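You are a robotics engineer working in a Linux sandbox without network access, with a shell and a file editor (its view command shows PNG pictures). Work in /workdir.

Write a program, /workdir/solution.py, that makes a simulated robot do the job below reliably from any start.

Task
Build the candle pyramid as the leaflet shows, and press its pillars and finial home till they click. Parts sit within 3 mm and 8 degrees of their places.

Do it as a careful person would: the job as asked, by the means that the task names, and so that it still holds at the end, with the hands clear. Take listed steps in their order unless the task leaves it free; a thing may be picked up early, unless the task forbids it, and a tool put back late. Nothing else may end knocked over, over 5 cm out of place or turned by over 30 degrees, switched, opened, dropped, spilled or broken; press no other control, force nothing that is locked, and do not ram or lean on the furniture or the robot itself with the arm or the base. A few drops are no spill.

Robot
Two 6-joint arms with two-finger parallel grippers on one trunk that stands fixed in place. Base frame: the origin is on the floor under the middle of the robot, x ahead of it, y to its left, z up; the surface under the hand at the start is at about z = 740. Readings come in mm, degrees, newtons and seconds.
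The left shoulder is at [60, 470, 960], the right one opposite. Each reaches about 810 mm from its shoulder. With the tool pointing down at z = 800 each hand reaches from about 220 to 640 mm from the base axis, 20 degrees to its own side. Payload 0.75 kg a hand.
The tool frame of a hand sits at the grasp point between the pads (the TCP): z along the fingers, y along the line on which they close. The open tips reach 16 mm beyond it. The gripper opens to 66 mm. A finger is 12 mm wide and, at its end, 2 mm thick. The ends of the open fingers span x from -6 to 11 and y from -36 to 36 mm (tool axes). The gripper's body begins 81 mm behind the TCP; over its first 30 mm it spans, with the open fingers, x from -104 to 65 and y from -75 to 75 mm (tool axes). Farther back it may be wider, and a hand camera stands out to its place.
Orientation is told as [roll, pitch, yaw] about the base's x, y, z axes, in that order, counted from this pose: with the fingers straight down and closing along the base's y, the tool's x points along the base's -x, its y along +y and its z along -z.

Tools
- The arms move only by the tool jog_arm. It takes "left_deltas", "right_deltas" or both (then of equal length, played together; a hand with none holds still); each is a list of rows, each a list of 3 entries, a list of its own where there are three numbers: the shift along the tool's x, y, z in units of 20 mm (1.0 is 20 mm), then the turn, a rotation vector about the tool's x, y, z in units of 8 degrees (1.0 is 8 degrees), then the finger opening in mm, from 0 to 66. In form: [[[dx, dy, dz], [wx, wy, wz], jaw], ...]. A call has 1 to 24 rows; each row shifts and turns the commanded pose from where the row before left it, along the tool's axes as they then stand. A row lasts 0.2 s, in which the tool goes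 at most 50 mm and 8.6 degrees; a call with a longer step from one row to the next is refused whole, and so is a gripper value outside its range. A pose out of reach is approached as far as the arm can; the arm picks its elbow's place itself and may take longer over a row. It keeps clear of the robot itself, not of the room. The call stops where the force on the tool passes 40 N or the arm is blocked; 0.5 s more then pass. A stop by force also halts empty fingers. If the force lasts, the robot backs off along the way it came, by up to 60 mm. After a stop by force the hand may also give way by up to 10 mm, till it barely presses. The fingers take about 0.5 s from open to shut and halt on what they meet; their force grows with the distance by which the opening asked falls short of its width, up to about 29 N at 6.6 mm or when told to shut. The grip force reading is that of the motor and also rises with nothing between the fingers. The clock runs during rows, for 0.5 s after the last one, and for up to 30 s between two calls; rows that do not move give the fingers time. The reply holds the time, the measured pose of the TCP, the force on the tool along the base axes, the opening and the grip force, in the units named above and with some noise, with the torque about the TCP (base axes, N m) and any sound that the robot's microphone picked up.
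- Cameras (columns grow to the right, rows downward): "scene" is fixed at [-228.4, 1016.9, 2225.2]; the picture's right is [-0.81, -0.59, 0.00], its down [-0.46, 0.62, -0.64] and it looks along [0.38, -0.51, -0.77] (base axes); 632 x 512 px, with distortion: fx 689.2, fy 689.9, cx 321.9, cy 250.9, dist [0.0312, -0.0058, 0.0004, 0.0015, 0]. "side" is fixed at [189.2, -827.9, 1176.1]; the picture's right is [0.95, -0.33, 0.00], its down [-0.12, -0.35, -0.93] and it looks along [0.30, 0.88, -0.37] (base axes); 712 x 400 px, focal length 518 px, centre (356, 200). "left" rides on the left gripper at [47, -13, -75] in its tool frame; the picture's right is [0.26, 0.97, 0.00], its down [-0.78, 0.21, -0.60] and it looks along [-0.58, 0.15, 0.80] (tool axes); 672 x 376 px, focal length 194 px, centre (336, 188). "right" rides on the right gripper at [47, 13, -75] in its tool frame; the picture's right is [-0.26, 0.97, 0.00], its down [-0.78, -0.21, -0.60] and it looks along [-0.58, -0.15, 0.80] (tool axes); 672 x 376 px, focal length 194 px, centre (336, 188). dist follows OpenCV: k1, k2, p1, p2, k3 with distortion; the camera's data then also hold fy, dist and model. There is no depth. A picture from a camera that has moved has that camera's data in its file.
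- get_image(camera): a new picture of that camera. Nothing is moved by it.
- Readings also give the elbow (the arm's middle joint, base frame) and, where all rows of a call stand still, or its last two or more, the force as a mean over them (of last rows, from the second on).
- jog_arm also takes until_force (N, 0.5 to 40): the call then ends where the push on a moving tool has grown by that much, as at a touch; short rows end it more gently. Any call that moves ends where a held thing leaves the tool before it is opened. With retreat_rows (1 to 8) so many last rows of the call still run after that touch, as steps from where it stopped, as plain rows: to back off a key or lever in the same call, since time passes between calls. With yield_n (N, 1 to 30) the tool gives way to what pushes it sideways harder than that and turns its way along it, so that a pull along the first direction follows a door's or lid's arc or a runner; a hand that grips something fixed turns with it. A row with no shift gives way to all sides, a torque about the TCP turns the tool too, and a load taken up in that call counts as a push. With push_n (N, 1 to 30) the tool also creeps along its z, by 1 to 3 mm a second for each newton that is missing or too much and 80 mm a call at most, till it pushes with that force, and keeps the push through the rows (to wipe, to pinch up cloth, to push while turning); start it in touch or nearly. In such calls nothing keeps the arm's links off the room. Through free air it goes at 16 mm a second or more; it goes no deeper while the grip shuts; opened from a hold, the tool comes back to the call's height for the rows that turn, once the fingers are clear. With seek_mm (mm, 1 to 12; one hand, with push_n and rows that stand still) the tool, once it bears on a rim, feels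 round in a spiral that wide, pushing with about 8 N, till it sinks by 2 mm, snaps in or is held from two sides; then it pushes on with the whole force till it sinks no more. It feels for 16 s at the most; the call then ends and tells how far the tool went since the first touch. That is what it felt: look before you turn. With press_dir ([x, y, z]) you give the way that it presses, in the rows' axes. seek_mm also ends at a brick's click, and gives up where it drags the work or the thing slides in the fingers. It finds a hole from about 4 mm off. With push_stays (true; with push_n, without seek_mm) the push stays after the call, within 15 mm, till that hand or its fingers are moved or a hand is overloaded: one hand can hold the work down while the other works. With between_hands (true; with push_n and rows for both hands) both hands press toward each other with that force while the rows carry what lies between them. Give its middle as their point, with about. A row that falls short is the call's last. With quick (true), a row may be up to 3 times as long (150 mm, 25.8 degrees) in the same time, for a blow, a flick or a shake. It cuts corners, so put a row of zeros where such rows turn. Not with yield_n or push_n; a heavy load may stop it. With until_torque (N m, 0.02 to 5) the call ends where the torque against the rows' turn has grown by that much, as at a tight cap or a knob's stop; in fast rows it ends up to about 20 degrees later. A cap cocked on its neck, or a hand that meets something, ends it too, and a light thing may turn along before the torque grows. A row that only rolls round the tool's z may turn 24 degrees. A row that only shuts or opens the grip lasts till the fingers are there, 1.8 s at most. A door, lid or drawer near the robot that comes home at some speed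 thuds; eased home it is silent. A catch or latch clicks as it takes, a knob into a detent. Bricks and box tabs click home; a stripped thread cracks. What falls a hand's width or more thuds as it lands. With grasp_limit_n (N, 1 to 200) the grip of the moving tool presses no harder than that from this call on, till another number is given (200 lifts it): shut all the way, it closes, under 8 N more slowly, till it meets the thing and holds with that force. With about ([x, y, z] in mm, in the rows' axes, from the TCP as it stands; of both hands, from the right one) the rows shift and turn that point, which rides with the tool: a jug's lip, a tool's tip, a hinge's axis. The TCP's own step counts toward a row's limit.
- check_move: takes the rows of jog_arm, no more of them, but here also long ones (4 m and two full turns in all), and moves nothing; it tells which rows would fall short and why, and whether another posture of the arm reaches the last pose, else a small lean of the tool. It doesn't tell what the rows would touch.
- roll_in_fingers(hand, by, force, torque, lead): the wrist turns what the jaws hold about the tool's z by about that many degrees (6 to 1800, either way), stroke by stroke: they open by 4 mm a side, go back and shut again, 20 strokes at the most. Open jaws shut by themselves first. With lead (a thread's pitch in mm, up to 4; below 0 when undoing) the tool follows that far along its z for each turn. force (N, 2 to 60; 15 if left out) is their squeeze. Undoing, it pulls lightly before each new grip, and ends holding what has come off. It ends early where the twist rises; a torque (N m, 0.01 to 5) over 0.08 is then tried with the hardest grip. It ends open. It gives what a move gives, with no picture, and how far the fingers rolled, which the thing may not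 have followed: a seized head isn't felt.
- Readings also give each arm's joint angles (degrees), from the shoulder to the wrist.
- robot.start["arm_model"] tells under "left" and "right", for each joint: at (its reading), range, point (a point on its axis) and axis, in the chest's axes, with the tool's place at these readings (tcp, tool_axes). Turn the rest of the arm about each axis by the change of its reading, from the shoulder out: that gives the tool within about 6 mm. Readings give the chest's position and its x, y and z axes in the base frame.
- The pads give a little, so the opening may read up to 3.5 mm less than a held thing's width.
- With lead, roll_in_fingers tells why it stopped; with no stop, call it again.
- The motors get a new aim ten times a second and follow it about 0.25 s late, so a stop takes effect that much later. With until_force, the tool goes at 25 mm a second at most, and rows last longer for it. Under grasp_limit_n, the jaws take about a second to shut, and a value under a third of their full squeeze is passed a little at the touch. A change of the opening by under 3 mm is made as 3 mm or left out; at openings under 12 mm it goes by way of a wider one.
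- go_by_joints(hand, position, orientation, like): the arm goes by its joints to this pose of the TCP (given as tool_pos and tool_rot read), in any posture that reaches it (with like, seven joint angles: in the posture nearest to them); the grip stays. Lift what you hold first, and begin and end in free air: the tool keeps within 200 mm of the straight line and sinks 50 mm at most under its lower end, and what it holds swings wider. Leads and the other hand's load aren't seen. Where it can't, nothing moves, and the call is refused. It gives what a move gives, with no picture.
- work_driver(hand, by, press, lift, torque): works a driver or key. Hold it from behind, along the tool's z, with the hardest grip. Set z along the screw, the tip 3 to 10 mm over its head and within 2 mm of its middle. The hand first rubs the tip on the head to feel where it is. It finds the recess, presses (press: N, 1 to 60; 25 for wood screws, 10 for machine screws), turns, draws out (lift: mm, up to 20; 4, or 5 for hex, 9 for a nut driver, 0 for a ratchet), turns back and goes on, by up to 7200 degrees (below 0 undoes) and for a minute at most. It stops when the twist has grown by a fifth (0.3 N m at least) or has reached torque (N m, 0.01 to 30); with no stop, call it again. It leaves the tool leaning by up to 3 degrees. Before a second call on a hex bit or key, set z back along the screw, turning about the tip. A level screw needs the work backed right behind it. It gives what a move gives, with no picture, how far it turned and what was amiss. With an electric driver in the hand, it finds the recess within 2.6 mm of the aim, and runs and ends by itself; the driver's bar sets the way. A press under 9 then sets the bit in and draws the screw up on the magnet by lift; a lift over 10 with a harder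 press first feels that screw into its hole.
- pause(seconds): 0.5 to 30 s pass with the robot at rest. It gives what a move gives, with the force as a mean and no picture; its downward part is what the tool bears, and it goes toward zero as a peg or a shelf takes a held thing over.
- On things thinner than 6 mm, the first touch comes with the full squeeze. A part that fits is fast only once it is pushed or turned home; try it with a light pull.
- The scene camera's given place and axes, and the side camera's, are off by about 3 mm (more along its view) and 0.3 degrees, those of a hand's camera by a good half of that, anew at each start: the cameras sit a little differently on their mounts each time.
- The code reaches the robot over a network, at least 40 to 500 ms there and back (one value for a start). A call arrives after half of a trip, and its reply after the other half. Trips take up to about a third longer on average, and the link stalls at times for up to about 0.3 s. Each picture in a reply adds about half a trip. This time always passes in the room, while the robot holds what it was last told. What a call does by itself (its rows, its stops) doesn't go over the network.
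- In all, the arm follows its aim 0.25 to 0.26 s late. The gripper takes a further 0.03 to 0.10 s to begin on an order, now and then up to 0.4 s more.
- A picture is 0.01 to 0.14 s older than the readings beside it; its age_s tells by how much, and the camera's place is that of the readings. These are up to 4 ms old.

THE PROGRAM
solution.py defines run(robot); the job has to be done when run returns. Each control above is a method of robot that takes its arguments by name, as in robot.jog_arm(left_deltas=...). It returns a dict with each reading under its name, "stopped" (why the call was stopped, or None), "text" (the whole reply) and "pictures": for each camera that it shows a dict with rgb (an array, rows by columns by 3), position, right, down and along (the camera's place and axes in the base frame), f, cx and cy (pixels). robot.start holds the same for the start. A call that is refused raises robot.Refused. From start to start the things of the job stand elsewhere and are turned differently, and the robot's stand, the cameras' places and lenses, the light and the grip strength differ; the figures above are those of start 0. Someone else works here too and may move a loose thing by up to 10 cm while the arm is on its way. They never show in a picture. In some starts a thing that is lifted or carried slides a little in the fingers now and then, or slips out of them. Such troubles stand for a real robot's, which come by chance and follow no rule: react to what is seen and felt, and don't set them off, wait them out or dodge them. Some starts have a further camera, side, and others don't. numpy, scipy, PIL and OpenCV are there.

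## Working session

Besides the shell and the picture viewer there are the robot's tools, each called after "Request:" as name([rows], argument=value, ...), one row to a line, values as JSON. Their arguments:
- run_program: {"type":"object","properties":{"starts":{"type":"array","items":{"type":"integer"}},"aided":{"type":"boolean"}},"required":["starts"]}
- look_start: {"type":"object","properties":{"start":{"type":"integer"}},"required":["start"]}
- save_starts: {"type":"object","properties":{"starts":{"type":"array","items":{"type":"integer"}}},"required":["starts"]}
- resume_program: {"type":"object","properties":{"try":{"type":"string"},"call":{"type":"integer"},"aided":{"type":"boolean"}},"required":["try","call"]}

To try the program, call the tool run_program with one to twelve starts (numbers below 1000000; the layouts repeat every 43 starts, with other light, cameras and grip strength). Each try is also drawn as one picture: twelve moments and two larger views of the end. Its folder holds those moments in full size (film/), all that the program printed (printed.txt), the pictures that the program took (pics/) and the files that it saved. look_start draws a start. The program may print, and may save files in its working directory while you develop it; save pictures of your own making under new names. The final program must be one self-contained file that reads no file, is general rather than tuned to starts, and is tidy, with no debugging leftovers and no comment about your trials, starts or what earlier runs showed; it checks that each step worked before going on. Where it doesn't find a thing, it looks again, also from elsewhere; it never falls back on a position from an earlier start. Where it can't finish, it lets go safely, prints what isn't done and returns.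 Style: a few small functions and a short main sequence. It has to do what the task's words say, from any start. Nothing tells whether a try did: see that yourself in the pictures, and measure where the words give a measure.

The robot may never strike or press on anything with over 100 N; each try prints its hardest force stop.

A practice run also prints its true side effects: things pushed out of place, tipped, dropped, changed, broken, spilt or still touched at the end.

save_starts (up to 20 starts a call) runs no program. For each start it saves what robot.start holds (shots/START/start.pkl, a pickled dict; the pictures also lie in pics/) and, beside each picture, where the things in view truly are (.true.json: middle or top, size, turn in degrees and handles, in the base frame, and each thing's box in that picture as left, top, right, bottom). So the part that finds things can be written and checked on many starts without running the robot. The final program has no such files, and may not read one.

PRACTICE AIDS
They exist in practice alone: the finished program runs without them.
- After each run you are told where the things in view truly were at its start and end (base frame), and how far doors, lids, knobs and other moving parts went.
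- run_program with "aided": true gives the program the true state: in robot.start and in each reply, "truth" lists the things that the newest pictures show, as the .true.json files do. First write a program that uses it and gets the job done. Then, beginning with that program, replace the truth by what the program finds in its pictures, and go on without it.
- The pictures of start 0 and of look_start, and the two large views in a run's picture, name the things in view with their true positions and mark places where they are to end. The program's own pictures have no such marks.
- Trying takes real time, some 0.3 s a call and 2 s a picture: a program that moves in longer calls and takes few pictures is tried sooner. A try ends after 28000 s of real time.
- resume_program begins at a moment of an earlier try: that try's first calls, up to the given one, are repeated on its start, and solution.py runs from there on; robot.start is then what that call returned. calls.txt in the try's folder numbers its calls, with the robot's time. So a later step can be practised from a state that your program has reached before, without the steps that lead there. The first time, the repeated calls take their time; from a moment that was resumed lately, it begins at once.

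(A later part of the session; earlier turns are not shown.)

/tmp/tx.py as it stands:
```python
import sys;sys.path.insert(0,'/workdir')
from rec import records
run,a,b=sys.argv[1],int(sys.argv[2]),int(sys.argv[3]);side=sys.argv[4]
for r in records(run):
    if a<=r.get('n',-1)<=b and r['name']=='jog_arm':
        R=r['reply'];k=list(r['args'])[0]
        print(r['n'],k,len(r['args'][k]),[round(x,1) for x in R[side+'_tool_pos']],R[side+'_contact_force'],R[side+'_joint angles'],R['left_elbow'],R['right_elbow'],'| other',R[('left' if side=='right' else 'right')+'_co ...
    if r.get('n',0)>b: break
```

```bash
cat > /tmp/lf <<'EOF'
#!/bin/bash
# lf run start from to include-pattern
W=${W:-170} /tmp/lg $1 $2 $3 $4 | grep "$5"
EOF
chmod +x /tmp/lf; W=130 /tmp/lg 019 410 505 565 "moved?.*[0-9] \[" | head -90
```

```text
506 left (152, 0.50) True
506 SITS vane [-0.28 -0.13 0.37 1.63]
506 STEP vane 4
506 PASS 250 inf None
506 PLAN vane left 2.31 [10. -0. 12.5] [0.03 0. -1.] [3. 24. 115. 3. 40. 89.]
508 near vane (147, 0.57) [-2.44 0.48 -33.77 -0.2 -0.18 -0.12]
510 near vane (177, 0.60) [0.21 1.27 -15.39 0.07 -0.45 0.05]
511 close [0.23 0.96 -2.17 -0.24 -0.01 -0.01]
512 close [0.25 0.38 -1.27 -0.34 -0.01 0.09]
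513 width 3.8 5
515 held (58, 0.62) [0.17 0.13 0.24 -0.14 0.33 -0.13] 3.8 None
515 carry 2 [-53. 38. 57. 2. 83. -39.]
517 held (57, 0.50) [-0.03 0.09 -0.04 0.02 -0.24 -0.16] 3.8 (194, 0.72)
518 at [0. 0. 8.] [0.73 0.19 3.31 -0.45 -0.18 0.09] [4.7 -6.7 0.4]
519 held (58, 0.49) [0. 0.05 0.04 0.02 -0.11 -0.09] 3.8 (189, 0.72)
520 at [0. 0. 4.] [0.82 -0.13 -0.36 0.05 -0.09 0.24] [0.4 -0.8 0.8]
521 held (57, 0.45) [-0.01 0.04 0.01 0.02 -0.13 -0.08] 3.8 (208, 0.68)
522 at [0. 0. 3.6] [-0.72 0.57 0.47 -0.02 0.05 -0.08] [5.4 -6.9 1.5]
523 at [0. 0. 3.2] [0.64 -0.16 -0.1 -0.06 -0.14 0.13] [-4.3 6. -1.9]
524 at [0. 0. -4.] [0.18 -0.15 0.95 -0.03 0.05 -0.14] [0.8 -1.6 1.1]
525 at [0. 0. -8.5] [-0.02 -0.3 0.54 -0.03 0.05 -0.21] [3.8 -4.6 1.2]
526 at [0. 0. -17.5] [1.09 -0.92 1.84 -0.19 -0.22 -0.16] [1.8 -2. 7.4]
529 left (151, 0.42) True
529 SITS vane [-0.19 0.2 0.62 1.81]
529 STEP vane 5
529 PASS 250 inf None
529 PLAN vane left 2.57 [10. -0. 12.5] [-0.03 0. -1.] [1. 20. 123. 7. 41. 84.]
531 near vane (146, 0.54) [-5.35 2.4 -32.11 0.1 -0.4 -0.25]
533 near vane (187, 0.52) [0.34 1.86 -15.18 0.24 -0.39 -0.21]
534 close [0.84 2.06 -0.42 -0.18 0.12 0.14]
535 close [0.55 0.5 -0.12 -0.34 0.1 -0.37]
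536 width 3.9 5
538 doubted ('vane', 130, 0.01) ('left board', 751, 0.18)
538 held (52, 0.49) [-1.26 -0.09 -2.38 -1.47 -3.53 0.75] 3.8 None
538 moved? left board 876.0 0.15 -> 0.41 YES [9.97 0.66 0. -0. -0. 1.14]
538 carry 1 [-60. 38. 57. 6. 89. 74.]
539 astray [-1.27 1.96 1.91 -0.4 -0.68 0.18]
540 doubted ('base', 258, 0.01) ('turntable', 23, 0.0) ('hub', 125, 0.01) ('vane', 63, 0.0) ('vane', 219, 0.0) ('vane', 185, 0.02)
540 moved? vane 78.0 0.0 -> 0.02 [0.14 -0.39 0.66 0.56 -2.32 -2.43]
540 moved? vane 78.0 0.0 -> 0.02 [0.14 -0.39 0.66 0.56 -2.32 -2.43]
540 moved? vane 77.0 0.0 -> 0.0 [3.79 -0.03 -3.81 0.14 19.6 -0.04]
540 moved? vane 89.0 0.0 -> 0.02 [-4.77 0.03 2.49 0. -20.33 0.29]
540 moved? vane 73.0 0.0 -> 0.0 [6.45 0. -10.29 0.04 44.94 -0.]
540 moved? vane 46.0 0.0 -> 0.02 [-11.05 0.14 2.38 -0.15 -44.02 0.25]
540 moved? vane 83.0 0.0 -> 0.01 [0.83 -4.49 -0.72 19.98 1.23 -0.21]
540 moved? vane 68.0 0.0 -> 0.01 [-0.98 4.56 -1.82 -20.38 -1.17 -0.02]
540 moved? vane 59.0 0.0 -> 0.01 [-1.98 -0.73 9.31 1.46 -2.62 -0.43]
540 moved? vane 78.0 0.0 -> 0.01 [3.54 -0.15 4.78 0.17 20.45 -0.07]
540 moved? vane 91.0 0.0 -> 0.02 [-7.22 -0.03 9.28 -0.12 -22.94 0.12]
540 moved? vane 74.0 0.0 -> 0.0 [6.07 -0.05 -2.01 -0.13 44.73 -0.12]
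540 moved? vane 49.0 0.0 -> 0.01 [-9.82 -0.06 11.45 -0.02 -41.06 -0.12]
540 moved? vane 78.0 0.0 -> 0.01 [-0.35 -4.75 8.14 20.19 0.58 -0.69]
540 moved? vane 81.0 0.0 -> 0.01 [0.58 4.4 6.81 -20.1 1.71 0.25]
540 moved? vane 67.0 0.0 -> 0.0 [-2.08 -0.38 16.38 0.43 -1.65 -0.02]
540 moved? vane 90.0 0.0 -> 0.0 [2.98 -0.07 11.84 -0.15 20.6 0.08]
540 moved? vane 76.0 0.0 -> 0.03 [-7.24 -0.23 17.71 -0. -21.81 -0.48]
540 moved? vane 82.0 0.0 -> 0.0 [5.22 -0.24 6.4 0.26 44.86 0.19]
540 moved? vane 47.0 0.0 -> 0.04 [-12.36 -0. 17.93 -0.19 -43.64 0.4]
540 moved? vane 77.0 0.0 -> 0.0 [-2.53 -4.83 15.27 19.99 -2.49 -0.96]
540 moved? vane 75.0 0.0 -> 0.01 [-1.19 4.46 14.69 -20.29 0.45 0.36]
540 across 5.1 (108, array([207., 40., 1072.]))
542 doubted ('hub', 99, 0.07) ('vane', 94, 0.03) ('vane', 61, 0.03) ('vane', 125, 0.06) ('vane', 72, 0.01) ('vane', 88, 0.22) ('pi
542 moved? vane 105.0 0.03 -> 0.12 [-3.52 -1.87 6.41 -0.77 1.53 -2.7]
542 moved? vane 100.0 0.03 -> 0.15 [-3.1 -0.25 6.53 0.41 1.86 -0.71]
542 moved? vane 95.0 0.03 -> 0.1 [3.52 0.19 -3.16 -0.56 11.14 0.38]
542 moved? vane 108.0 0.03 -> 0.09 [-8.16 -0. 7.76 0.09 -33.21 0.76]
542 moved? vane 81.0 0.03 -> 0.14 [0.7 0.19 -7.72 0.03 42.07 0.72]
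542 moved? vane 101.0 0.03 -> 0.09 [-15.9 0.24 11.4 -0.94 -48.79 -0.84]
542 moved? vane 114.0 0.03 -> 0.15 [-6.27 -5.13 7.48 21.88 6.45 -2.31]
542 moved? vane 88.0 0.03 -> 0.1 [-6.73 4.73 5.18 -19.85 -2.15 0.87]
542 moved? vane 120.0 0.03 -> 0.12 [-3.96 -0.23 5.62 0.21 10.97 -1.67]
542 moved? vane 96.0 0.03 -> 0.11 [6. -0.3 0.96 0.36 9.54 -0.85]
542 moved? vane 127.0 0.03 -> 0.09 [-10.91 -0.39 20.71 0.25 -22.41 -1.11]
542 moved? vane 80.0 0.03 -> 0.11 [1.9 0.03 -2.07 -0.51 38.83 0.11]
542 moved? vane 112.0 0.03 -> 0.1 [-15.86 0.09 14.79 -0.61 -41.1 -0.29]
542 moved? vane 117.0 0.03 -> 0.14 [-5.94 -5.34 13.03 22.81 2. -1.19]
542 moved? vane 115.0 0.03 -> 0.11 [-6.28 4.4 13.17 -21.05 -5.7 -3.23]
542 moved? vane 106.0 0.03 -> 0.14 [-6.67 -0.03 16.67 -0.45 -6. -1.41]
542 moved? vane 85.0 0.03 -> 0.1 [12.61 -0.23 4.92 0.47 17.6 0.57]
542 moved? vane 128.0 0.03 -> 0.08 [-11.47 -0.07 20.66 -0.55 -21.32 -0.98]
542 moved? vane 93.0 0.03 -> 0.08 [-1.94 0.05 11.29 -0.57 41.74 -1.27]
542 moved? vane 117.0 0.03 -> 0.1 [-21.94 0.62 25.63 -1.58 -47.95 -0.66]
542 moved? vane 118.0 0.03 -> 0.13 [-10.05 -6.46 20.43 22.55 -2.97 -2.65]
542 moved? vane 117.0 0.03 -> 0.11 [-7.3 4.72 16.16 -21.66 -7.97 -3.83]
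542 ACROSS vane (94, 0.02) [0. 0. 0.] [-0. 0. 0.]
542 TROUBLE vane 5 it has shifted in the fingers
543 STEP vane 5
543 carry 139 [-33. 32. 102. 2. 46. 9.]
545 astray [0.59 -1.52 -0.59 -0.71 -0.07 1.06]
546 doubted ('base', 530, 0.1) ('turntable', 295, 0.1) ('vane', 52, 0.14) ('fir', 107, 0.02) ('toadstool', 34, 0.02) ('candle', 34
```

```bash
cd /workdir; export OMP_NUM_THREADS=1 OPENBLAS_NUM_THREADS=1; cat /tmp/sh.py | head -40; python3 /tmp/sh.py 019 "[(410,533),(410,538),(410,540),(410,542)]" "(1.2,(0,376,0,672),2)"; python3 /tmp/tx.py runs/019_start410 534 541 left
```

```text
import sys;sys.path.insert(0,'/workdir')
from vt import *
from rec import records
import pickle,time,lib
def each_look(run,want=None):
    pic=None
    for r in records(run):
        if r['name']=='get_image': pic=list(r['reply']['pictures'].values())[0]
        if r['name']=='note' and r['what']=='look' and (want is None or r['n'] in want):
            v=View(pic,r['gain']);v.T=r['T'];v.note=r;v.bodies=[Body(k,T) for k,T,_,_ in r['bodies']];v.sc=[s for _,_,s,_ in r['bodies']];v.n=r['n']
            yield v
        if want and r.get('n',0)>max(want): return
def looks(run,want=None): return {v.n:v for v in each_look(run,want)}
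def draw(v,k=2,box=None,gamma=.7,label=''):
    want=[i for i,s in enumerate(v.sc) if s is not None and 'finger' not in v.bodies[i].kind];E=Edges(v,v.bodies,want)
    tr=soft_match(*E.evidence(v),np.zeros(len(E.uv)),.8)[1]
    im=overlay(v,E,k,box,np.clip(tr*1.5,0,1),gamma);cv2.putText(im,label,(5,20),0,.7,(0,255,255),2);return im
def show(items,k=1.6,box=(40,376,100,572),n=2,name='a'):
    got={run:looks(run,{c for r,c in items if r==run}) for run in {r for r,_ in items}}
    cv2.imwrite(f'/workdir/v/{name}.png',grid([draw(got[run][c],k,box,label=f'{run.split("start")[1]} {c}') for run,c in items if c in got[run]],n))
if __name__=='__main__':
    run=sys.argv[1];show([(f'{run}_start{s}',c) for s,c in eval(sys.argv[2])],*eval(sys.argv[3]) if len(sys.argv)>3 else ())
```

View /workdir/v/a.png

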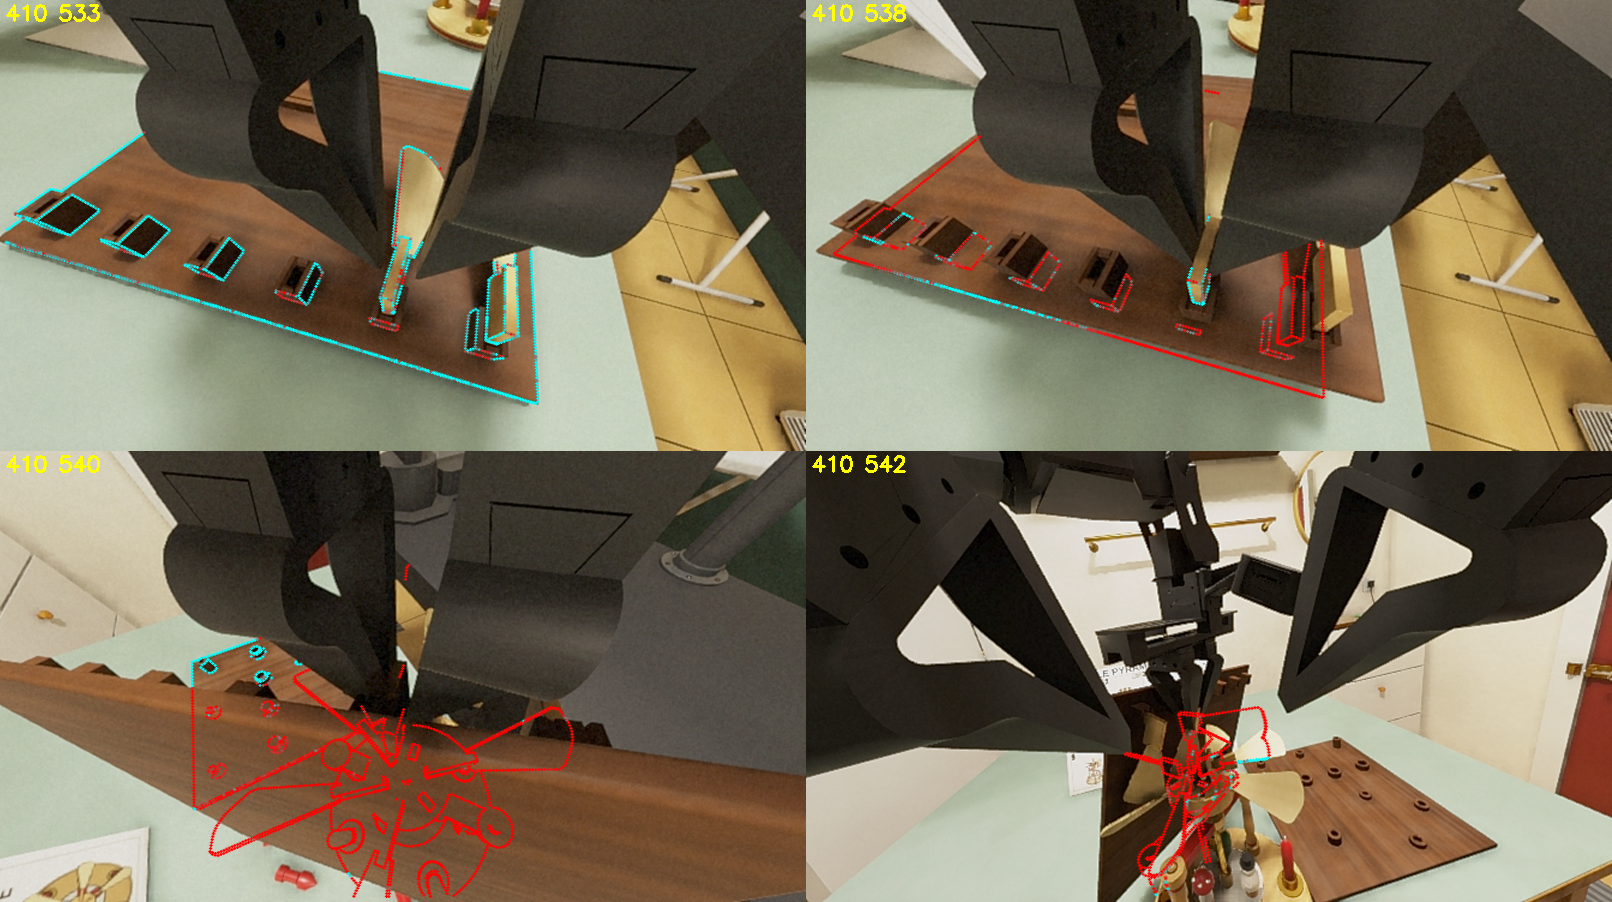

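```bash
cd /workdir; W=120 /tmp/lf 019 405 380 800 "STEP\|TROUBLE\|>>\|PASS\|PLAN\|BLOCKED\|onward\|found\|rotor\|astray\|width\|left (" | head -120
```

```text
381 STEP yoke 1
381 PLAN yoke left 0.79 [-22. -0. 5.5] [0.41 0. -0.91] [-32. 44. 83. 25. 36. -48.]
382 astray [-1.43 1.01 -0.85 0.46 0.2 -1.81]
389 width 14.8 16
406 left (335, 0.50) True
406 STEP spindle 1
406 PLAN spindle right 1.44 [-0. -0. 130.] [0.47 0.06 -0.88] [2. 31. 82. 6. 41. -10.]
413 width 6.5 7.4
416 astray [0.05 -1.17 2.17 -0.37 -1.38 -0.02]
419 TROUBLE spindle 1 its place has moved
420 STEP spindle 1
446 left (120, 0.51) True
446 STEP hub 1
446 PLAN hub left 0.93 [0. -0. 11.] [0.46 0.08 -0.88] [-55. 32. 111. 47. 38. -104.]
455 width 51.7 54.2
473 left (316, 0.70) True
473 STEP vane 1
473 PASS 250 4.22 ('left', 1.6, array([50. , -4.65, 7.21]), array([0.41, 0.58, -0.7]), 3)
480 width 1.0 1.6
482 onward right 1.95 (5, array([6. , 0. , 12.5]), array([0.5 , 0. , -0.87]), 25.0)
488 astray [0.4 0.79 -2.06 0.66 0.87 -0.26]
493 width 3.9 5
502 astray [0.06 0.74 -2.06 -0.16 1.2 0.12]
509 BLOCKED vane (0, 0) -0.9
520 left (95, 0.62) True
520 STEP vane 2
520 PASS 250 inf None
520 PLAN vane left 2.66 [10. -0. 12.5] [0.5 -0. -0.87] [-2. 48. 73. -33. 61. 107.]
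527 width 3.9 5
540 BLOCKED vane (0, 0) -0.5
552 astray [-0.13 -0.71 1.52 0.02 -0.84 -0.07]
553 left (135, 0.52) True
553 STEP vane 3
553 PASS 250 inf None
553 PLAN vane left 6.16 [9.5 0.8 13.8] [-0. 0.45 -0.89] [-11. 57. 53. -10. 56. 1.]
561 width 27.8 29
571 BLOCKED vane (0, 0) 2.2
582 left (178, 0.57) True
582 STEP vane 4
582 PASS 250 inf None
582 PLAN vane left 14.67 [9.5 0.8 13.8] [-0. 0.45 -0.89] [-19. 30. 109. 36. 19. 132.]
582 PASS 1586 3.11 ('left', 5, array([6. , 0. , 12.5]), array([0., 0., -1.]), 1.0)
591 width 3.9 5
593 onward right 1.07 (1.6, array([50. , -4.65, 7.21]), array([-0.74, 0.52, 0.42]), 24.78287477568753)
602 width 1.0 1.6
606 onward left 1.59 (10, array([0., 0., -9.]), array([0., 1., 0.]), 10.54)
615 width 8.8 10
619 onward right 0.93 (1.6, array([66. , -4.65, 7.21]), array([-0.74, 0.52, 0.42]), 12.25145234516961)
629 width 1.0 1.6
641 left (114, 0.41) True
641 STEP vane 4
641 PASS 250 0.62 ('right', 1.6, array([66. , -4.65, 7.21]), array([-0.25, -0.58, -0.78]), 3)
641 PLAN vane left 6.74 [10. 0. 12.5] [-0.1 -0. -0.99] [-22. 30. 105. 9. 49. 65.]
648 width 3.9 5
657 left (169, 0.11) False
657 TROUBLE vane 4 it didn't stay where it was put
663 found vane [524. 480. 750.] [0.16 -0.99 0.05]
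663 STEP vane 4
663 PASS 250 0.61 ('right', 1.6, array([66. , -4.65, 7.21]), array([-0.25, -0.58, -0.78]), 3)
663 PLAN vane left 6.8 [10. -0. 12.5] [-0.1 0. -0.99] [-17. 43. 78. 8. 61. 71.]
670 width 3.9 5
679 left (169, 0.09) False
679 TROUBLE vane 4 it didn't stay where it was put
685 found vane [443. 239. 758.] [0.17 -0.99 0.04]
685 STEP vane 4
685 PASS 250 0.58 ('right', 1.6, array([66. , -4.65, 7.21]), array([-0.25, -0.58, -0.78]), 3)
685 PLAN vane None inf
685 PASS 1586 2.38 ('right', 1.6, array([66. , -4.65, 7.21]), array([-0.25, -0.58, -0.78]), 3)
693 width 1.0 1.6
695 onward left 6.32 (5, array([10. , 0. , 12.5]), array([-0.1 , 0. , -0.99]), 25.0)
704 width 3.9 5
716 left (164, 0.10) False
716 TROUBLE vane 4 it didn't stay where it was put
722 found vane [522. 284. 758.] [0.17 -0.98 0.08]
722 STEP vane 4
722 PASS 250 0.85 ('left', 1.6, array([66. , -4.65, 7.21]), array([-0.03, 0.64, -0.77]), 3)
722 PLAN vane None inf
722 PASS 1586 2.65 ('left', 1.6, array([66. , -4.65, 7.21]), array([-0.03, 0.64, -0.77]), 3)
729 width 1.0 1.6
731 onward right 1.6 (10, array([0., 0., -9.]), array([-0. , -0.81, 0.59]), 25.0)
738 astray [0.6 -0.67 1.52 0.84 -0.66 -1.11]
740 width 8.8 10
744 onward left 0.03 (1.6, array([66. , -4.65, 7.21]), array([-0.21, 0.76, 0.62]), 25.0)
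745 astray [-1.34 0.2 -0.13 0.38 -0.05 -1.62]
754 width 1.0 1.6
758 onward right 1.6 (10, array([0., 0., -9.]), array([-0. , -0.81, 0.59]), 25.0)
768 width 8.8 10
780 left (272, 0.64) True
780 STEP vane 4
```

```bash
cd /workdir; W=140 /tmp/lg 019 405 582 660 "moved?.*[0-9] \[\|near\|close\|twin\|held (" | head -60; python3 /tmp/sh.py 019 "[(405,583),(405,585),(405,650),(405,652),(405,657),(405,659)]" "(1.2,(0,376,0,672),2)"
```

```text
582 left (178, 0.57) True
582 SITS vane [0.2 0.04 0.01 1.61]
582 STEP vane 4
582 PASS 250 inf None
582 PLAN vane left 14.67 [9.5 0.8 13.8] [-0. 0.45 -0.89] [-19. 30. 109. 36. 19. 132.]
582 PASS 1586 3.11 ('left', 5, array([6. , 0. , 12.5]), array([0., 0., -1.]), 1.0)
591 width 3.9 5
593 doubted ('vane', 126, 0.05) ('vane', 85, 0.08)
593 held (43, 0.54) [-0.04 0.25 -0.25 -0.59 -0.24 -0.07] 3.9 None
593 moved? left board 978.0 0.22 -> 0.63 YES [2.5 -0.8 -0. -0. 0. -0.57]
593 onward right 1.07 (1.6, array([50. , -4.65, 7.21]), array([-0.74, 0.52, 0.42]), 24.78287477568753)
593 meeting 0.89 [302. 198. 915.] (array([-20., 23., 106., -53., 90., 104.]), array([-0.63, -0.62, -0.48])) (array([76., 41., 63., -46., 35.
595 held (42, 0.62) [-0.02 -0.13 0. -0. -0.02 0.21] 3.9 None
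602 width 1.0 1.6
605 given (155, 0.55)
606 held (113, 0.55) [0.25 0.45 -0.57 0.64 -0.86 -1.15] 1.0 None
606 onward left 1.59 (10, array([0., 0., -9.]), array([0., 1., 0.]), 10.54)
606 meeting 0.46 [381. 219. 945.] (array([71., 50., 46., -35., 44., 18.]), array([0.61, 0.5 , -0.62])) (array([-37., 20., 83., -2., 91., -3.
609 moved? vane 112.0 0.23 -> 0.19 [-3.67 -0.35 -3.26 -0.48 -2.53 1.06]
609 held (117, 0.23) [-0.01 -0.05 -0.04 -0.02 0.05 0.14] 1.0 None
615 width 8.8 10
618 given (141, 0.42)
619 doubted ('vane', 100, 0.18)
619 moved? vane 118.0 0.18 -> 0.28 [-0.68 -0.05 2.04 0.28 -1.6 1.02]
619 moved? vane 118.0 0.18 -> 0.28 [-0.68 -0.05 2.04 0.28 -1.6 1.02]
619 moved? vane 119.0 0.18 -> 0.24 [0.83 -0.03 1.91 -0.1 10.96 -0.31]
619 moved? vane 141.0 0.18 -> 0.15 [-0.83 -0.19 1.61 0.1 -7.79 1.92]
619 moved? vane 179.0 0.18 -> 0.14 [6.15 0.04 5.15 0.66 46.04 -2.67]
619 moved? vane 159.0 0.18 -> 0.07 [0.21 -1.11 -1.52 -0.07 -26.19 3.97]
619 moved? vane 115.0 0.18 -> 0.09 [-0.89 -0.8 2.03 20.28 -7.03 1.59]
619 moved? vane 99.0 0.18 -> 0.13 [0.64 0.55 -2.56 -20. -16.1 -6.84]
619 moved? vane 102.0 0.18 -> 0.26 [-2.84 0.62 7.49 0.13 -2.52 -0.41]
619 moved? vane 107.0 0.18 -> 0.21 [-1.06 0.56 6.76 -0.11 11.95 -1.4]
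619 moved? vane 130.0 0.18 -> 0.15 [-1.83 0.14 4.24 -0.17 -7.73 1.26]
619 moved? vane 170.0 0.18 -> 0.1 [4.23 0.25 10.99 1.78 48.31 -2.08]
619 moved? vane 150.0 0.18 -> 0.08 [-1.83 -0.15 2.53 -0.09 -25.01 4.25]
619 moved? vane 97.0 0.18 -> 0.1 [-2.85 -0.15 6.7 20.01 -6.75 0.92]
619 moved? vane 128.0 0.18 -> 0.11 [-3.42 0.38 7.98 -20.25 -10.46 -1.36]
619 moved? vane 100.0 0.18 -> 0.17 [-4.4 1.42 11.56 -1.12 0.85 -1.37]
619 moved? vane 96.0 0.18 -> 0.16 [-3.37 1.5 12.77 -0.54 13.08 -2.88]
619 moved? vane 127.0 0.18 -> 0.13 [-4.89 0.98 10. -1.53 -19.15 2.01]
619 moved? vane 148.0 0.18 -> 0.1 [-0.62 1.36 21.01 0.75 44.24 -2.37]
619 moved? vane 147.0 0.18 -> 0.08 [-3.17 -0.25 5.96 0.77 -30.62 3.]
619 moved? vane 81.0 0.18 -> 0.13 [-5.27 0.89 12.71 18.2 -7.36 0.32]
619 moved? vane 119.0 0.18 -> 0.1 [-5.76 1.22 13.44 -20.62 -8.44 -2.92]
619 held (100, 0.17) [0.11 -0. -0.02 0. 0.02 0.03] 8.8 None
619 onward right 0.93 (1.6, array([66. , -4.65, 7.21]), array([-0.74, 0.52, 0.42]), 12.25145234516961)
619 meeting 0.28 [322. 172. 930.] (array([-38., 20., 89., -20., 88., -1.]), array([-0.44, -0.1 , -0.9])) (array([72., 36., 62., -17., 51., 4
623 doubted ('vane', 100, 0.08)
623 moved? vane 119.0 0.08 -> 0.21 [-0.26 -0.47 3.69 0.25 0.3 0.21]
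623 moved? vane 119.0 0.08 -> 0.21 [-0.26 -0.47 3.69 0.25 0.3 0.21]
623 moved? vane 130.0 0.08 -> 0.24 [-0.71 -0.37 3.73 -0.2 5.65 0.62]
623 moved? vane 141.0 0.08 -> 0.15 [-0.85 -0.48 3.26 -0.02 -8.39 2.22]
623 moved? vane 188.0 0.08 -> 0.1 [4.62 0.13 7.31 0.47 41.69 -0.13]
623 moved? vane 175.0 0.08 -> 0.09 [1.49 -0.86 5.17 1.77 -28.88 2.5]
623 moved? vane 98.0 0.08 -> 0.14 [-1.36 -0.79 3.93 20.11 0.47 -0.05]
623 moved? vane 144.0 0.08 -> 0.08 [-1.29 -0.29 3.6 -18.98 1.57 -0.94]
623 moved? vane 131.0 0.08 -> 0.09 [-3.68 0.98 9.42 1.34 2.29 1.43]
623 moved? vane 105.0 0.08 -> 0.18 [-5.89 1.35 12.34 0.77 5.77 0.72]
623 moved? vane 126.0 0.08 -> 0.11 [-5.08 1.08 11.62 1.56 -11.62 2.76]
```

View /workdir/v/a.png

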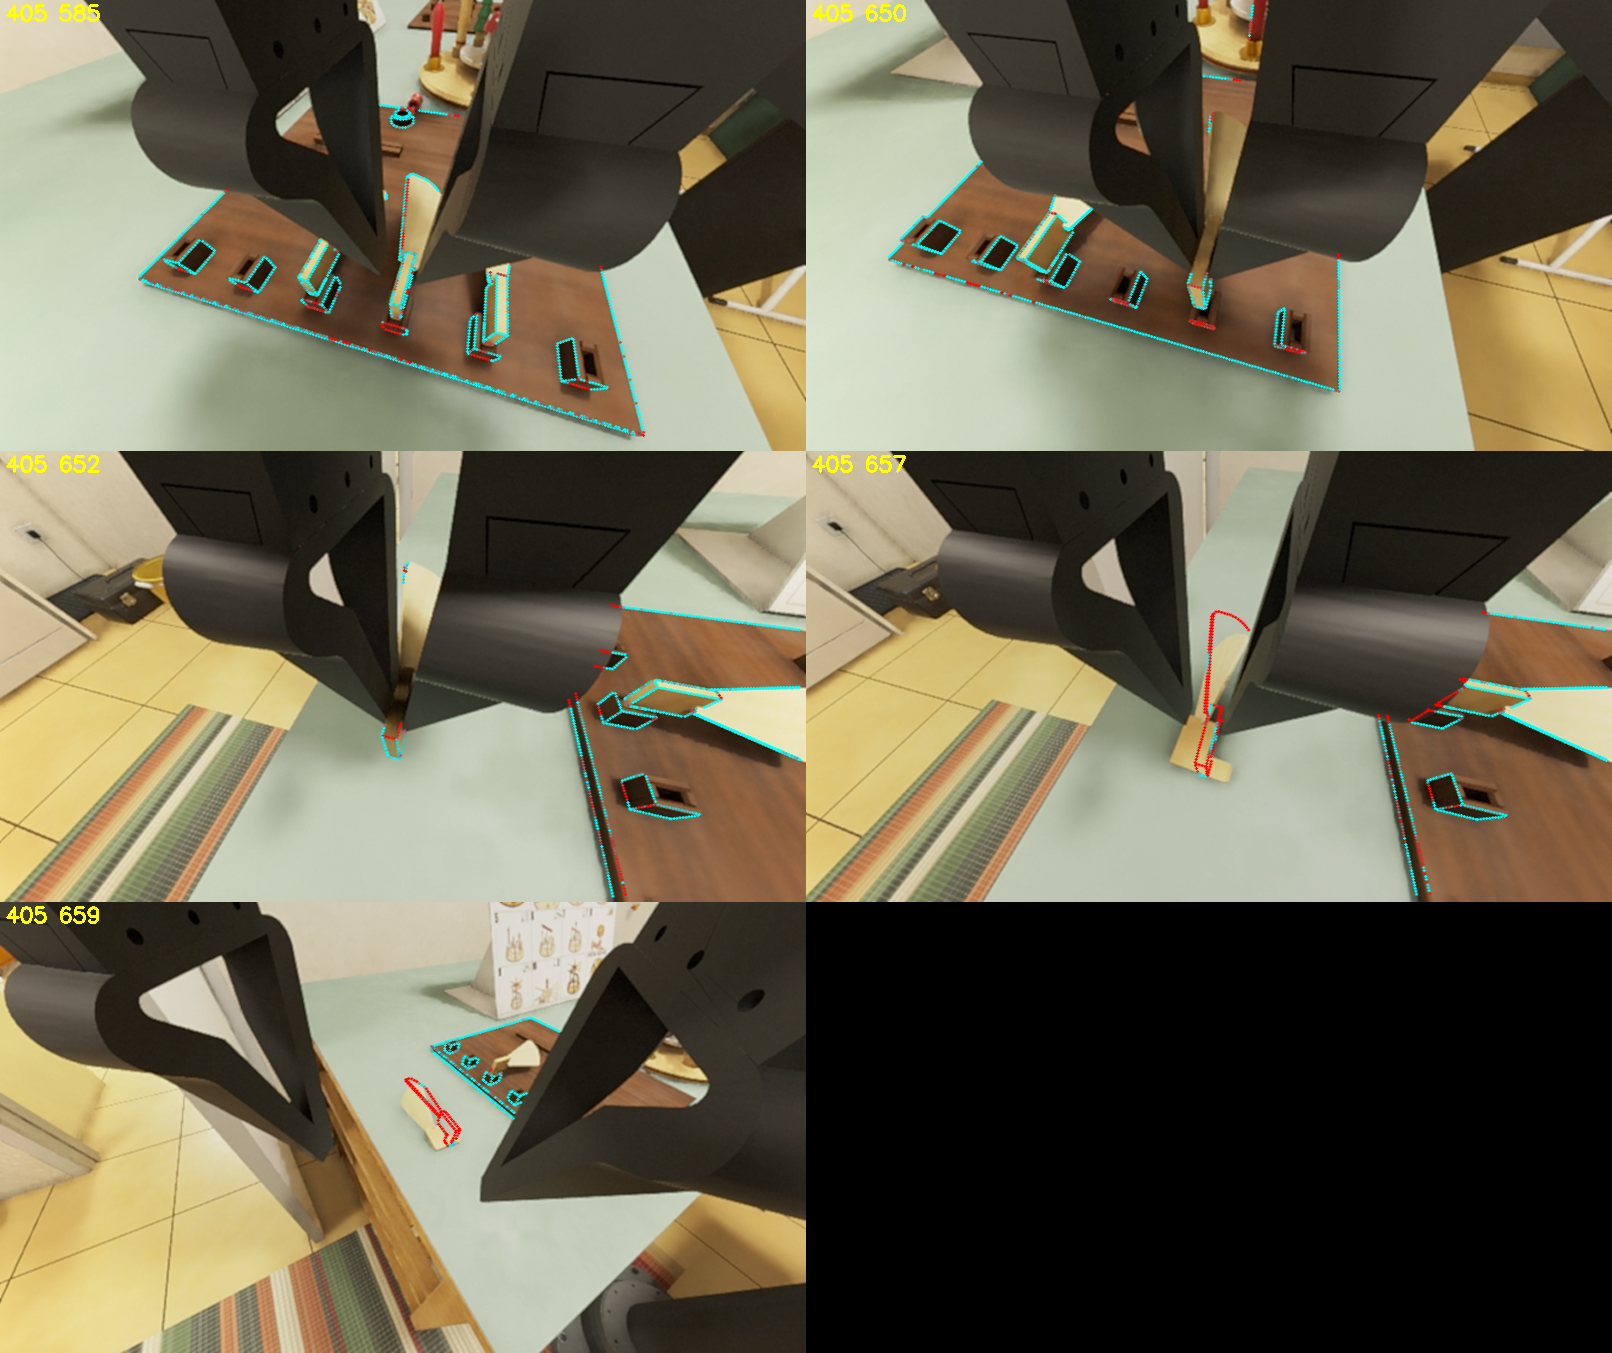

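```bash
cd /workdir; W=150 /tmp/lf 019 405 0 800 "found base\|slide \|slid \|carry\|TROUBLE" | head -50; ls runs/019_start405/ | head -70 | tr '\n' ' '; cat /tmp/t53.py | head -40
```

```text
25 found base [551. -48. 757.] [-0.01 0. 1.]
31 slide right [-145.4 35.74 -0. 0. 0. 44.29] [47. 45. 79. 27. 37. -54.]
32 slid [4.27 -7.77 -0.78 -0.68 0.45 -0.39] [4.2 2.7 -6.2]
43 carry 0 [51. 42. 79. 6. 40. -8.]
45 TROUBLE turntable 1 the base isn't where it was
52 found base [455. -64. 756.] [0. 0. 1.]
58 slide left [19.01 69.45 -0. -0. 0. -7.3] [-46. 51. 68. -10. 37. 25.]
59 slid [-6.85 -3.89 0.02 0.07 0.2 -0.72] [4.5 -6.9 -3.4]
62 carry 0 [49. 53. 58. -1. 50. 10.]
95 carry 0 [46. 46. 68. 3. 38. -3.]
115 carry 0 [52. 54. 55. -10. 45. 28.]
136 carry 0 [64. 52. 69. -54. 56. 100.]
172 carry 1 [43. 40. 79. 4. 43. -6.]
196 carry 2 [53. 40. 78. 3. 43. -1.]
216 carry 0 [44. 58. 47. 4. 41. -3.]
243 carry 0 [51. 61. 40. 9. 49. -11.]
285 carry 1 [55. 44. 64. -1. 45. 5.]
322 carry 0 [44. 44. 63. -2. 46. 6.]
391 carry 0 [-50. 38. 70. 4. 49. -9.]
415 carry 0 [49. 38. 63. 0. 50. 3.]
419 TROUBLE spindle 1 its place has moved
420 carry 0 [49. 34. 73. -1. 38. 2.]
457 carry 0 [-48. 37. 66. -3. 49. 12.]
497 carry 2 [48. 41. 55. 6. 53. -10.]
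529 carry 0 [-46. 43. 52. -11. 57. 25.]
563 carry 2 [-43. 37. 61. -23. 64. -121.]
633 carry 7 [43. 46. 94. -47. 74. 87.]
650 carry 97 [2. 32. 102. -0. 46. 6.]
657 TROUBLE vane 4 it didn't stay where it was put
672 carry 91 [-30. 29. 106. -0. 45. 19.]
679 TROUBLE vane 4 it didn't stay where it was put
708 carry 49 [-24. 37. 91. -0. 52. -20.]
716 TROUBLE vane 4 it didn't stay where it was put
772 carry 7 [49. 38. 91. 2. 51. 2.]
calls.txt ck107.pkl ck127.pkl ck162.pkl ck188.pkl ck208.pkl ck235.pkl ck25.pkl ck275.pkl ck300.pkl ck312.pkl ck35.pkl ck368.pkl ck381.pkl ck406.pkl ck420.pkl ck446.pkl ck473.pkl ck52.pkl ck520.pkl ck553.pkl ck582.pkl ck62.pkl ck641.pkl ck663.pkl ck685.pkl ck722.pkl ck780.pkl ck87.pkl film film.png log00.pk log01.pk log02.pk log03.pk log04.pk log05.pk log06.pk log07.pk log08.pk log09.pk log10.pk log11.pk log12.pk out.txt pics printed.txt solution.py from mock import *
for s in (259,260,266,269,271,272,276,278,285,289,293,295):
    shop=pickle.load(open(f'/workdir/runs/015_start{s}/ck25.pkl','rb'));b=shop.one('base');t=[x for x in truth(s) if x['name']=='pyramid base'][0]
    print(s,b.T[:2,3],'yaw %.0f'%bearing(b.T[:3,0]),'true',t['centre'][:2],t['yaw'],'spot',base_spot(shop))
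def ckshop(run,s,n):
    shop=pickle.load(open(f'/workdir/runs/{run}_start{s}/ck{n}.pkl','rb'));M=Mock(shop)
    for a in shop.arms:a.robot=M
    def look(arm): M.t+=.7;return V()
    shop.look=look
    return shop,M
_j=Arm.jog
for s in (259,295):
    shop,M=ckshop('015',s,25)
    def jog(a,aims):
        if a.held and len(aims)>4:
            ob=shop.obstacles(a.held)
            for k,q in enumerate(aims):
                T=a.pose_at(q-friction_band(q)[0]);B=T@a.held.local
                near=min((x for x in shop.bodies if x is not a.held),key=lambda x:Obstacles([x]).distance(a.held.shape,B))
                print('  row',k+1,q.round(),B[:3,3].round(),'tilt %.0f yaw %.0f'%(angle_between(B[:3,2],UP),bearing(B[:3,0])),'gap %.0f'%hand_clearance(a,T,ob),near.kind)
        _j(a,aims)
    Arm.jog=jog;DEV['quiet']=True
    print(s,[(a.side,a.tool.T[:3,3].round()) for a in shop.arms]);place_base(shop,shop.one('base'))
```

```bash
cd /workdir; W=125 /tmp/lf 019 409 0 900 "found base\|slide \|slid \|carry\|TROUBLE\|STEP\|BLOCKED\|>>\|ACROSS\|FELT" | head -170 | cut -c1-118
```

```text
25 found base [607. -11. 755.] [0. -0. 1.]
25 STEP the base
31 slide right [-134.63 39.75 0.01 0. 0. -42.83] [60. 57. 62. -48. 43. 82.]
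32 slid [2.2 -5.07 0.03 -0.54 0.36 -0.53] [-2.8 -6.3 -0.1]
35 TROUBLE the base it didn't stay where it was put
38 STEP the base
45 slide left [-3.54 3.47 0.02 0.07 0.02 -25.04] [-45. 55. 57. -11. 56. 32.]
46 slid [-1.48 1.07 -0.5 0.26 0.15 -0.14] [-3.7 4.1 0.8]
49 STEP turntable 1
58 carry 0 [50. 52. 62. 3. 39. -6.]
70 STEP fir 1
78 carry 0 [38. 59. 56. 58. 50. -86.]
94 STEP toadstool 1
102 carry 0 [49. 56. 50. 16. 55. -35.]
115 STEP snowman 1
124 carry 0 [50. 47. 71. -0. 38. 0.]
139 STEP candle 1
147 carry 1 [45. 43. 76. -0. 40. -0.]
160 STEP candle 2
168 carry 2 [56. 41. 79. -2. 39. 4.]
182 STEP candle 3
191 carry 1 [55. 59. 50. -1. 35. -0.]
205 STEP candle 4
214 carry 0 [48. 63. 40. -7. 43. 11.]
225 BLOCKED candle (0, 0) -1.2
226 FELT candle [0.99 1.84 -1.25] [1.21 3.49 -1.35] [0.83 3.09 -0.15] [0.46 0.47 -0.75]
237 STEP pillar 1
246 carry 0 [45. 49. 54. 1. 51. -5.]
247 >> stopped in row 11 (right hand): the held thing left the tool; the commanded pose is now the measured one heard:
247 TROUBLE pillar 1 stopped in row 11 (right hand): the held thing left the tool; the commanded pose is now the measu
255 STEP pillar 1
265 carry 1 [57. 44. 66. -2. 40. 3.]
281 STEP the click of pillar 1
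290 >> None heard: snap
294 STEP pillar 2
305 carry 2 [-3. 43. 83. 0. 55. 44.]
313 STEP pillar 2
321 carry 0 [31. 52. 72. 87. 54. -113.]
333 BLOCKED pillar (0, 0) 1.2
334 FELT pillar [-0.23 0.58 1.18] [-0.01 0.49 0.17] [-0.15 0.62 0.05] [-0.59 0.41 -0.7]
339 BLOCKED pillar (0, 0) 0.7
340 FELT pillar [-0.47 1.35 0.71] [0.23 0.97 0.12] [0.12 1.06 0.04] [-0.59 0.41 -0.7]
344 ACROSS pillar (152, 0.59) [5.04 -0.51 1.04] [-0.08 -2.49 -0.09]
349 BLOCKED pillar (0, 0) 0.4
350 FELT pillar [-0.08 1.31 0.44] [2.29 -0.23 -0.51] [2.73 -0.59 -0.16] [-0.58 0.4 -0.71]
358 BLOCKED pillar (-1, 0) 1.0
359 FELT pillar [0.74 1.85 0.99] [1.84 1.53 0.33] [1.57 1.78 0.1] [-0.59 0.41 -0.7]
368 BLOCKED pillar (1, 0) 0.6
369 FELT pillar [-0.04 1.82 0.65] [1.43 1.2 0.33] [1.16 1.44 0.11] [-0.59 0.41 -0.69]
372 ACROSS pillar (160, 0.57) [4.98 -1.25 1.25] [-0.48 -2.07 -0.32]
375 BLOCKED pillar (0, 0) -0.2
376 FELT pillar [-1.15 1.42 -0.19] [1.87 -1.13 -1.98] [3.58 -2.5 -0.61] [-0.59 0.38 -0.71]
382 BLOCKED pillar (0, 1) 0.9
383 FELT pillar [-1.87 0.29 0.91] [-0.63 -0.42 0.35] [-0.93 -0.18 0.12] [-0.6 0.4 -0.69]
391 BLOCKED pillar (0, -1) 0.8
392 FELT pillar [-0.42 2.14 0.76] [1.4 1.53 0.4] [1.07 1.8 0.14] [-0.61 0.41 -0.68]
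399 BLOCKED pillar (-1.8, 0) 0.8
400 FELT pillar [0.56 1.3 0.75] [1.55 1.08 0.19] [1.41 1.2 0.07] [-0.61 0.41 -0.67]
406 BLOCKED pillar (1.8, 0) 2.1
407 FELT pillar [-1.89 1.46 2.07] [-0.39 0.87 0.52] [-0.78 1.25 0.19] [-0.61 0.41 -0.68]
407 TROUBLE pillar 2 it doesn't go in
408 STEP pillar 2
408 carry 0 [30. 55. 70. 92. 60. -119.]
417 BLOCKED pillar (0, 0) 0.7
418 FELT pillar [-0.01 2.7 0.71] [0.82 2.36 0.] [0.82 2.37 -0.] [-0.61 0.41 -0.68]
423 BLOCKED pillar (0, 0) 0.6
424 FELT pillar [-1.32 -0.77 0.64] [-0.41 -0.9 0.17] [-0.54 -0.8 0.07] [-0.63 0.4 -0.67]
428 ACROSS pillar (116, 0.56) [7.17 -4.24 0.77] [-2.17 -2.92 0.36]
440 STEP the click of pillar 2
449 >> None heard: snap
453 STEP yoke 1
462 carry 0 [-49. 40. 64. 1. 61. -17.]
472 BLOCKED yoke (0, 0) 0.8
473 FELT yoke [1.04 1.23 0.83] [0.25 1.3 1.19] [1.04 1.39 0.37] [0.76 0.1 -0.64]
481 BLOCKED yoke (0, 0) -7.4
482 FELT yoke [-0.09 0.71 -7.39] [-0.08 0.82 -6.53] [-0.08 0.82 -6.53] [0.77 0.1 -0.63]
486 ACROSS yoke (171, 0.62) [0.12 0.25 0.58] [-0.42 0.21 0.69]
493 BLOCKED yoke (0, 0) -1.1
494 FELT yoke [0.61 0.31 -1.09] [0.18 0.51 -1.38] [-0.68 0.42 -0.39] [0.72 0.09 -0.69]
500 BLOCKED yoke (-1, 0) -0.2
501 FELT yoke [-0.49 -0.11 -0.19] [-0.47 0.44 -0.17] [-0.58 0.43 -0.05] [0.72 0.09 -0.69]
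508 BLOCKED yoke (1, 0) 1.5
509 FELT yoke [1.94 -0.47 1.48] [1.55 -0.55 1.07] [2.22 -0.49 0.3] [0.72 0.09 -0.69]
512 ACROSS yoke (167, 0.62) [-0.23 0.31 0.3] [-0.55 0.76 0.65]
517 BLOCKED yoke (0, 0) -0.8
518 FELT yoke [0.89 0.53 -0.81] [0.66 0.69 -1.02] [0.02 0.62 -0.3] [0.73 0.09 -0.68]
525 BLOCKED yoke (0, 1) -1.0
526 FELT yoke [0.45 0.45 -1.03] [0.09 0.63 -1.01] [-0.56 0.58 -0.29] [0.73 0.08 -0.68]
533 BLOCKED yoke (0, -1) -0.4
534 FELT yoke [0.96 -0.3 -0.4] [0.91 -0.2 -0.71] [0.41 -0.24 -0.19] [0.73 0.07 -0.67]
540 BLOCKED yoke (-1.8, 0) -1.3
541 FELT yoke [-0.85 0.61 -1.27] [-0.84 0.85 -1.31] [-1.7 0.79 -0.38] [0.74 0.07 -0.67]
550 BLOCKED yoke (1.8, 0) 2.1
551 FELT yoke [1.56 -0.69 2.05] [0.89 -0.61 2.07] [2.23 -0.54 0.6] [0.74 0.07 -0.67]
551 TROUBLE yoke 1 it doesn't go in
552 STEP yoke 1
552 carry 0 [-47. 41. 63. -3. 62. -15.]
561 BLOCKED yoke (0, 0) -1.0
562 FELT yoke [0.85 0.52 -0.98] [0.6 0.7 -0.94] [-0.02 0.66 -0.27] [0.74 0.07 -0.67]
571 BLOCKED yoke (0, 0) 0.3
572 FELT yoke [1. 0.28 0.27] [0.76 0.48 0.13] [0.85 0.49 0.04] [0.74 0.07 -0.67]
576 ACROSS yoke (169, 0.57) [0.81 0.17 1.16] [-1.37 0.14 0.39]
581 BLOCKED yoke (0, 0) 0.1
582 FELT yoke [1.02 0.03 0.07] [0.49 0.29 -0.63] [0.09 0.25 -0.19] [0.74 0.08 -0.67]
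588 BLOCKED yoke (-1, 0) -0.4
589 FELT yoke [0.07 0.11 -0.37] [0.22 0.25 -0.49] [-0.1 0.23 -0.14] [0.74 0.08 -0.66]
595 BLOCKED yoke (1, 0) 0.5
596 FELT yoke [1.13 0.05 0.53] [1.05 0.27 0.37] [1.29 0.28 0.11] [0.74 0.08 -0.67]
600 ACROSS yoke (164, 0.61) [0.36 0.28 0.8] [-0.76 0.37 0.63]
607 STEP spindle 1
616 carry 0 [51. 40. 64. -3. 45. 4.]
627 BLOCKED spindle (0, 0) -0.3
628 FELT spindle [-0.2 0.6 -0.35] [-4.47 -0.58 -0.77] [-4.9 -0.66 -0.09] [0.4 0.1 -0.91]
637 BLOCKED spindle (0, 0) 3.7
638 FELT spindle [5.4 2.36 3.71] [2.05 1.96 2.92] [3.71 2.25 0.4] [0.43 0.12 -0.9]
642 ACROSS spindle (145, 0.54) [4.11 -1.3 1.23] [-0.64 -0.46 -0.31]
662 STEP hub 1
672 carry 0 [-46. 34. 71. -7. 48. 9.]
687 STEP vane 1
695 carry 5 [-51. 44. 48. 13. 68. -37.]
702 BLOCKED vane (0, 0) -0.3
703 FELT vane [2.42 0.57 -0.31] [-0.99 1.65 -0.12] [-1.04 1.64 -0.06] [0.73 0.17 -0.66]
712 BLOCKED vane (0, 0) 0.7
713 FELT vane [0.98 0.97 0.7] [1.38 2.55 0.26] [1.53 2.57 0.06] [0.7 0.15 -0.7]
717 ACROSS vane (143, 0.70) [-0.52 0.36 1.81] [-0.34 -0.41 -0.36]
726 STEP vane 2
735 carry 43 [-27. 34. 96. -3. 51. 17.]
742 TROUBLE vane 2 it didn't stay where it was put
748 STEP vane 2
752 TROUBLE vane 2 it isn't where it was
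756 STEP vane 2
776 carry 1 [44. 52. 39. 29. 68. -53.]
790 STEP vane 3
799 carry 1 [-48. 47. 40. -2. 90. 158.]
811 STEP vane 4
820 carry 2 [-63. 44. 58. 49. 67. -87.]
833 STEP vane 5
```

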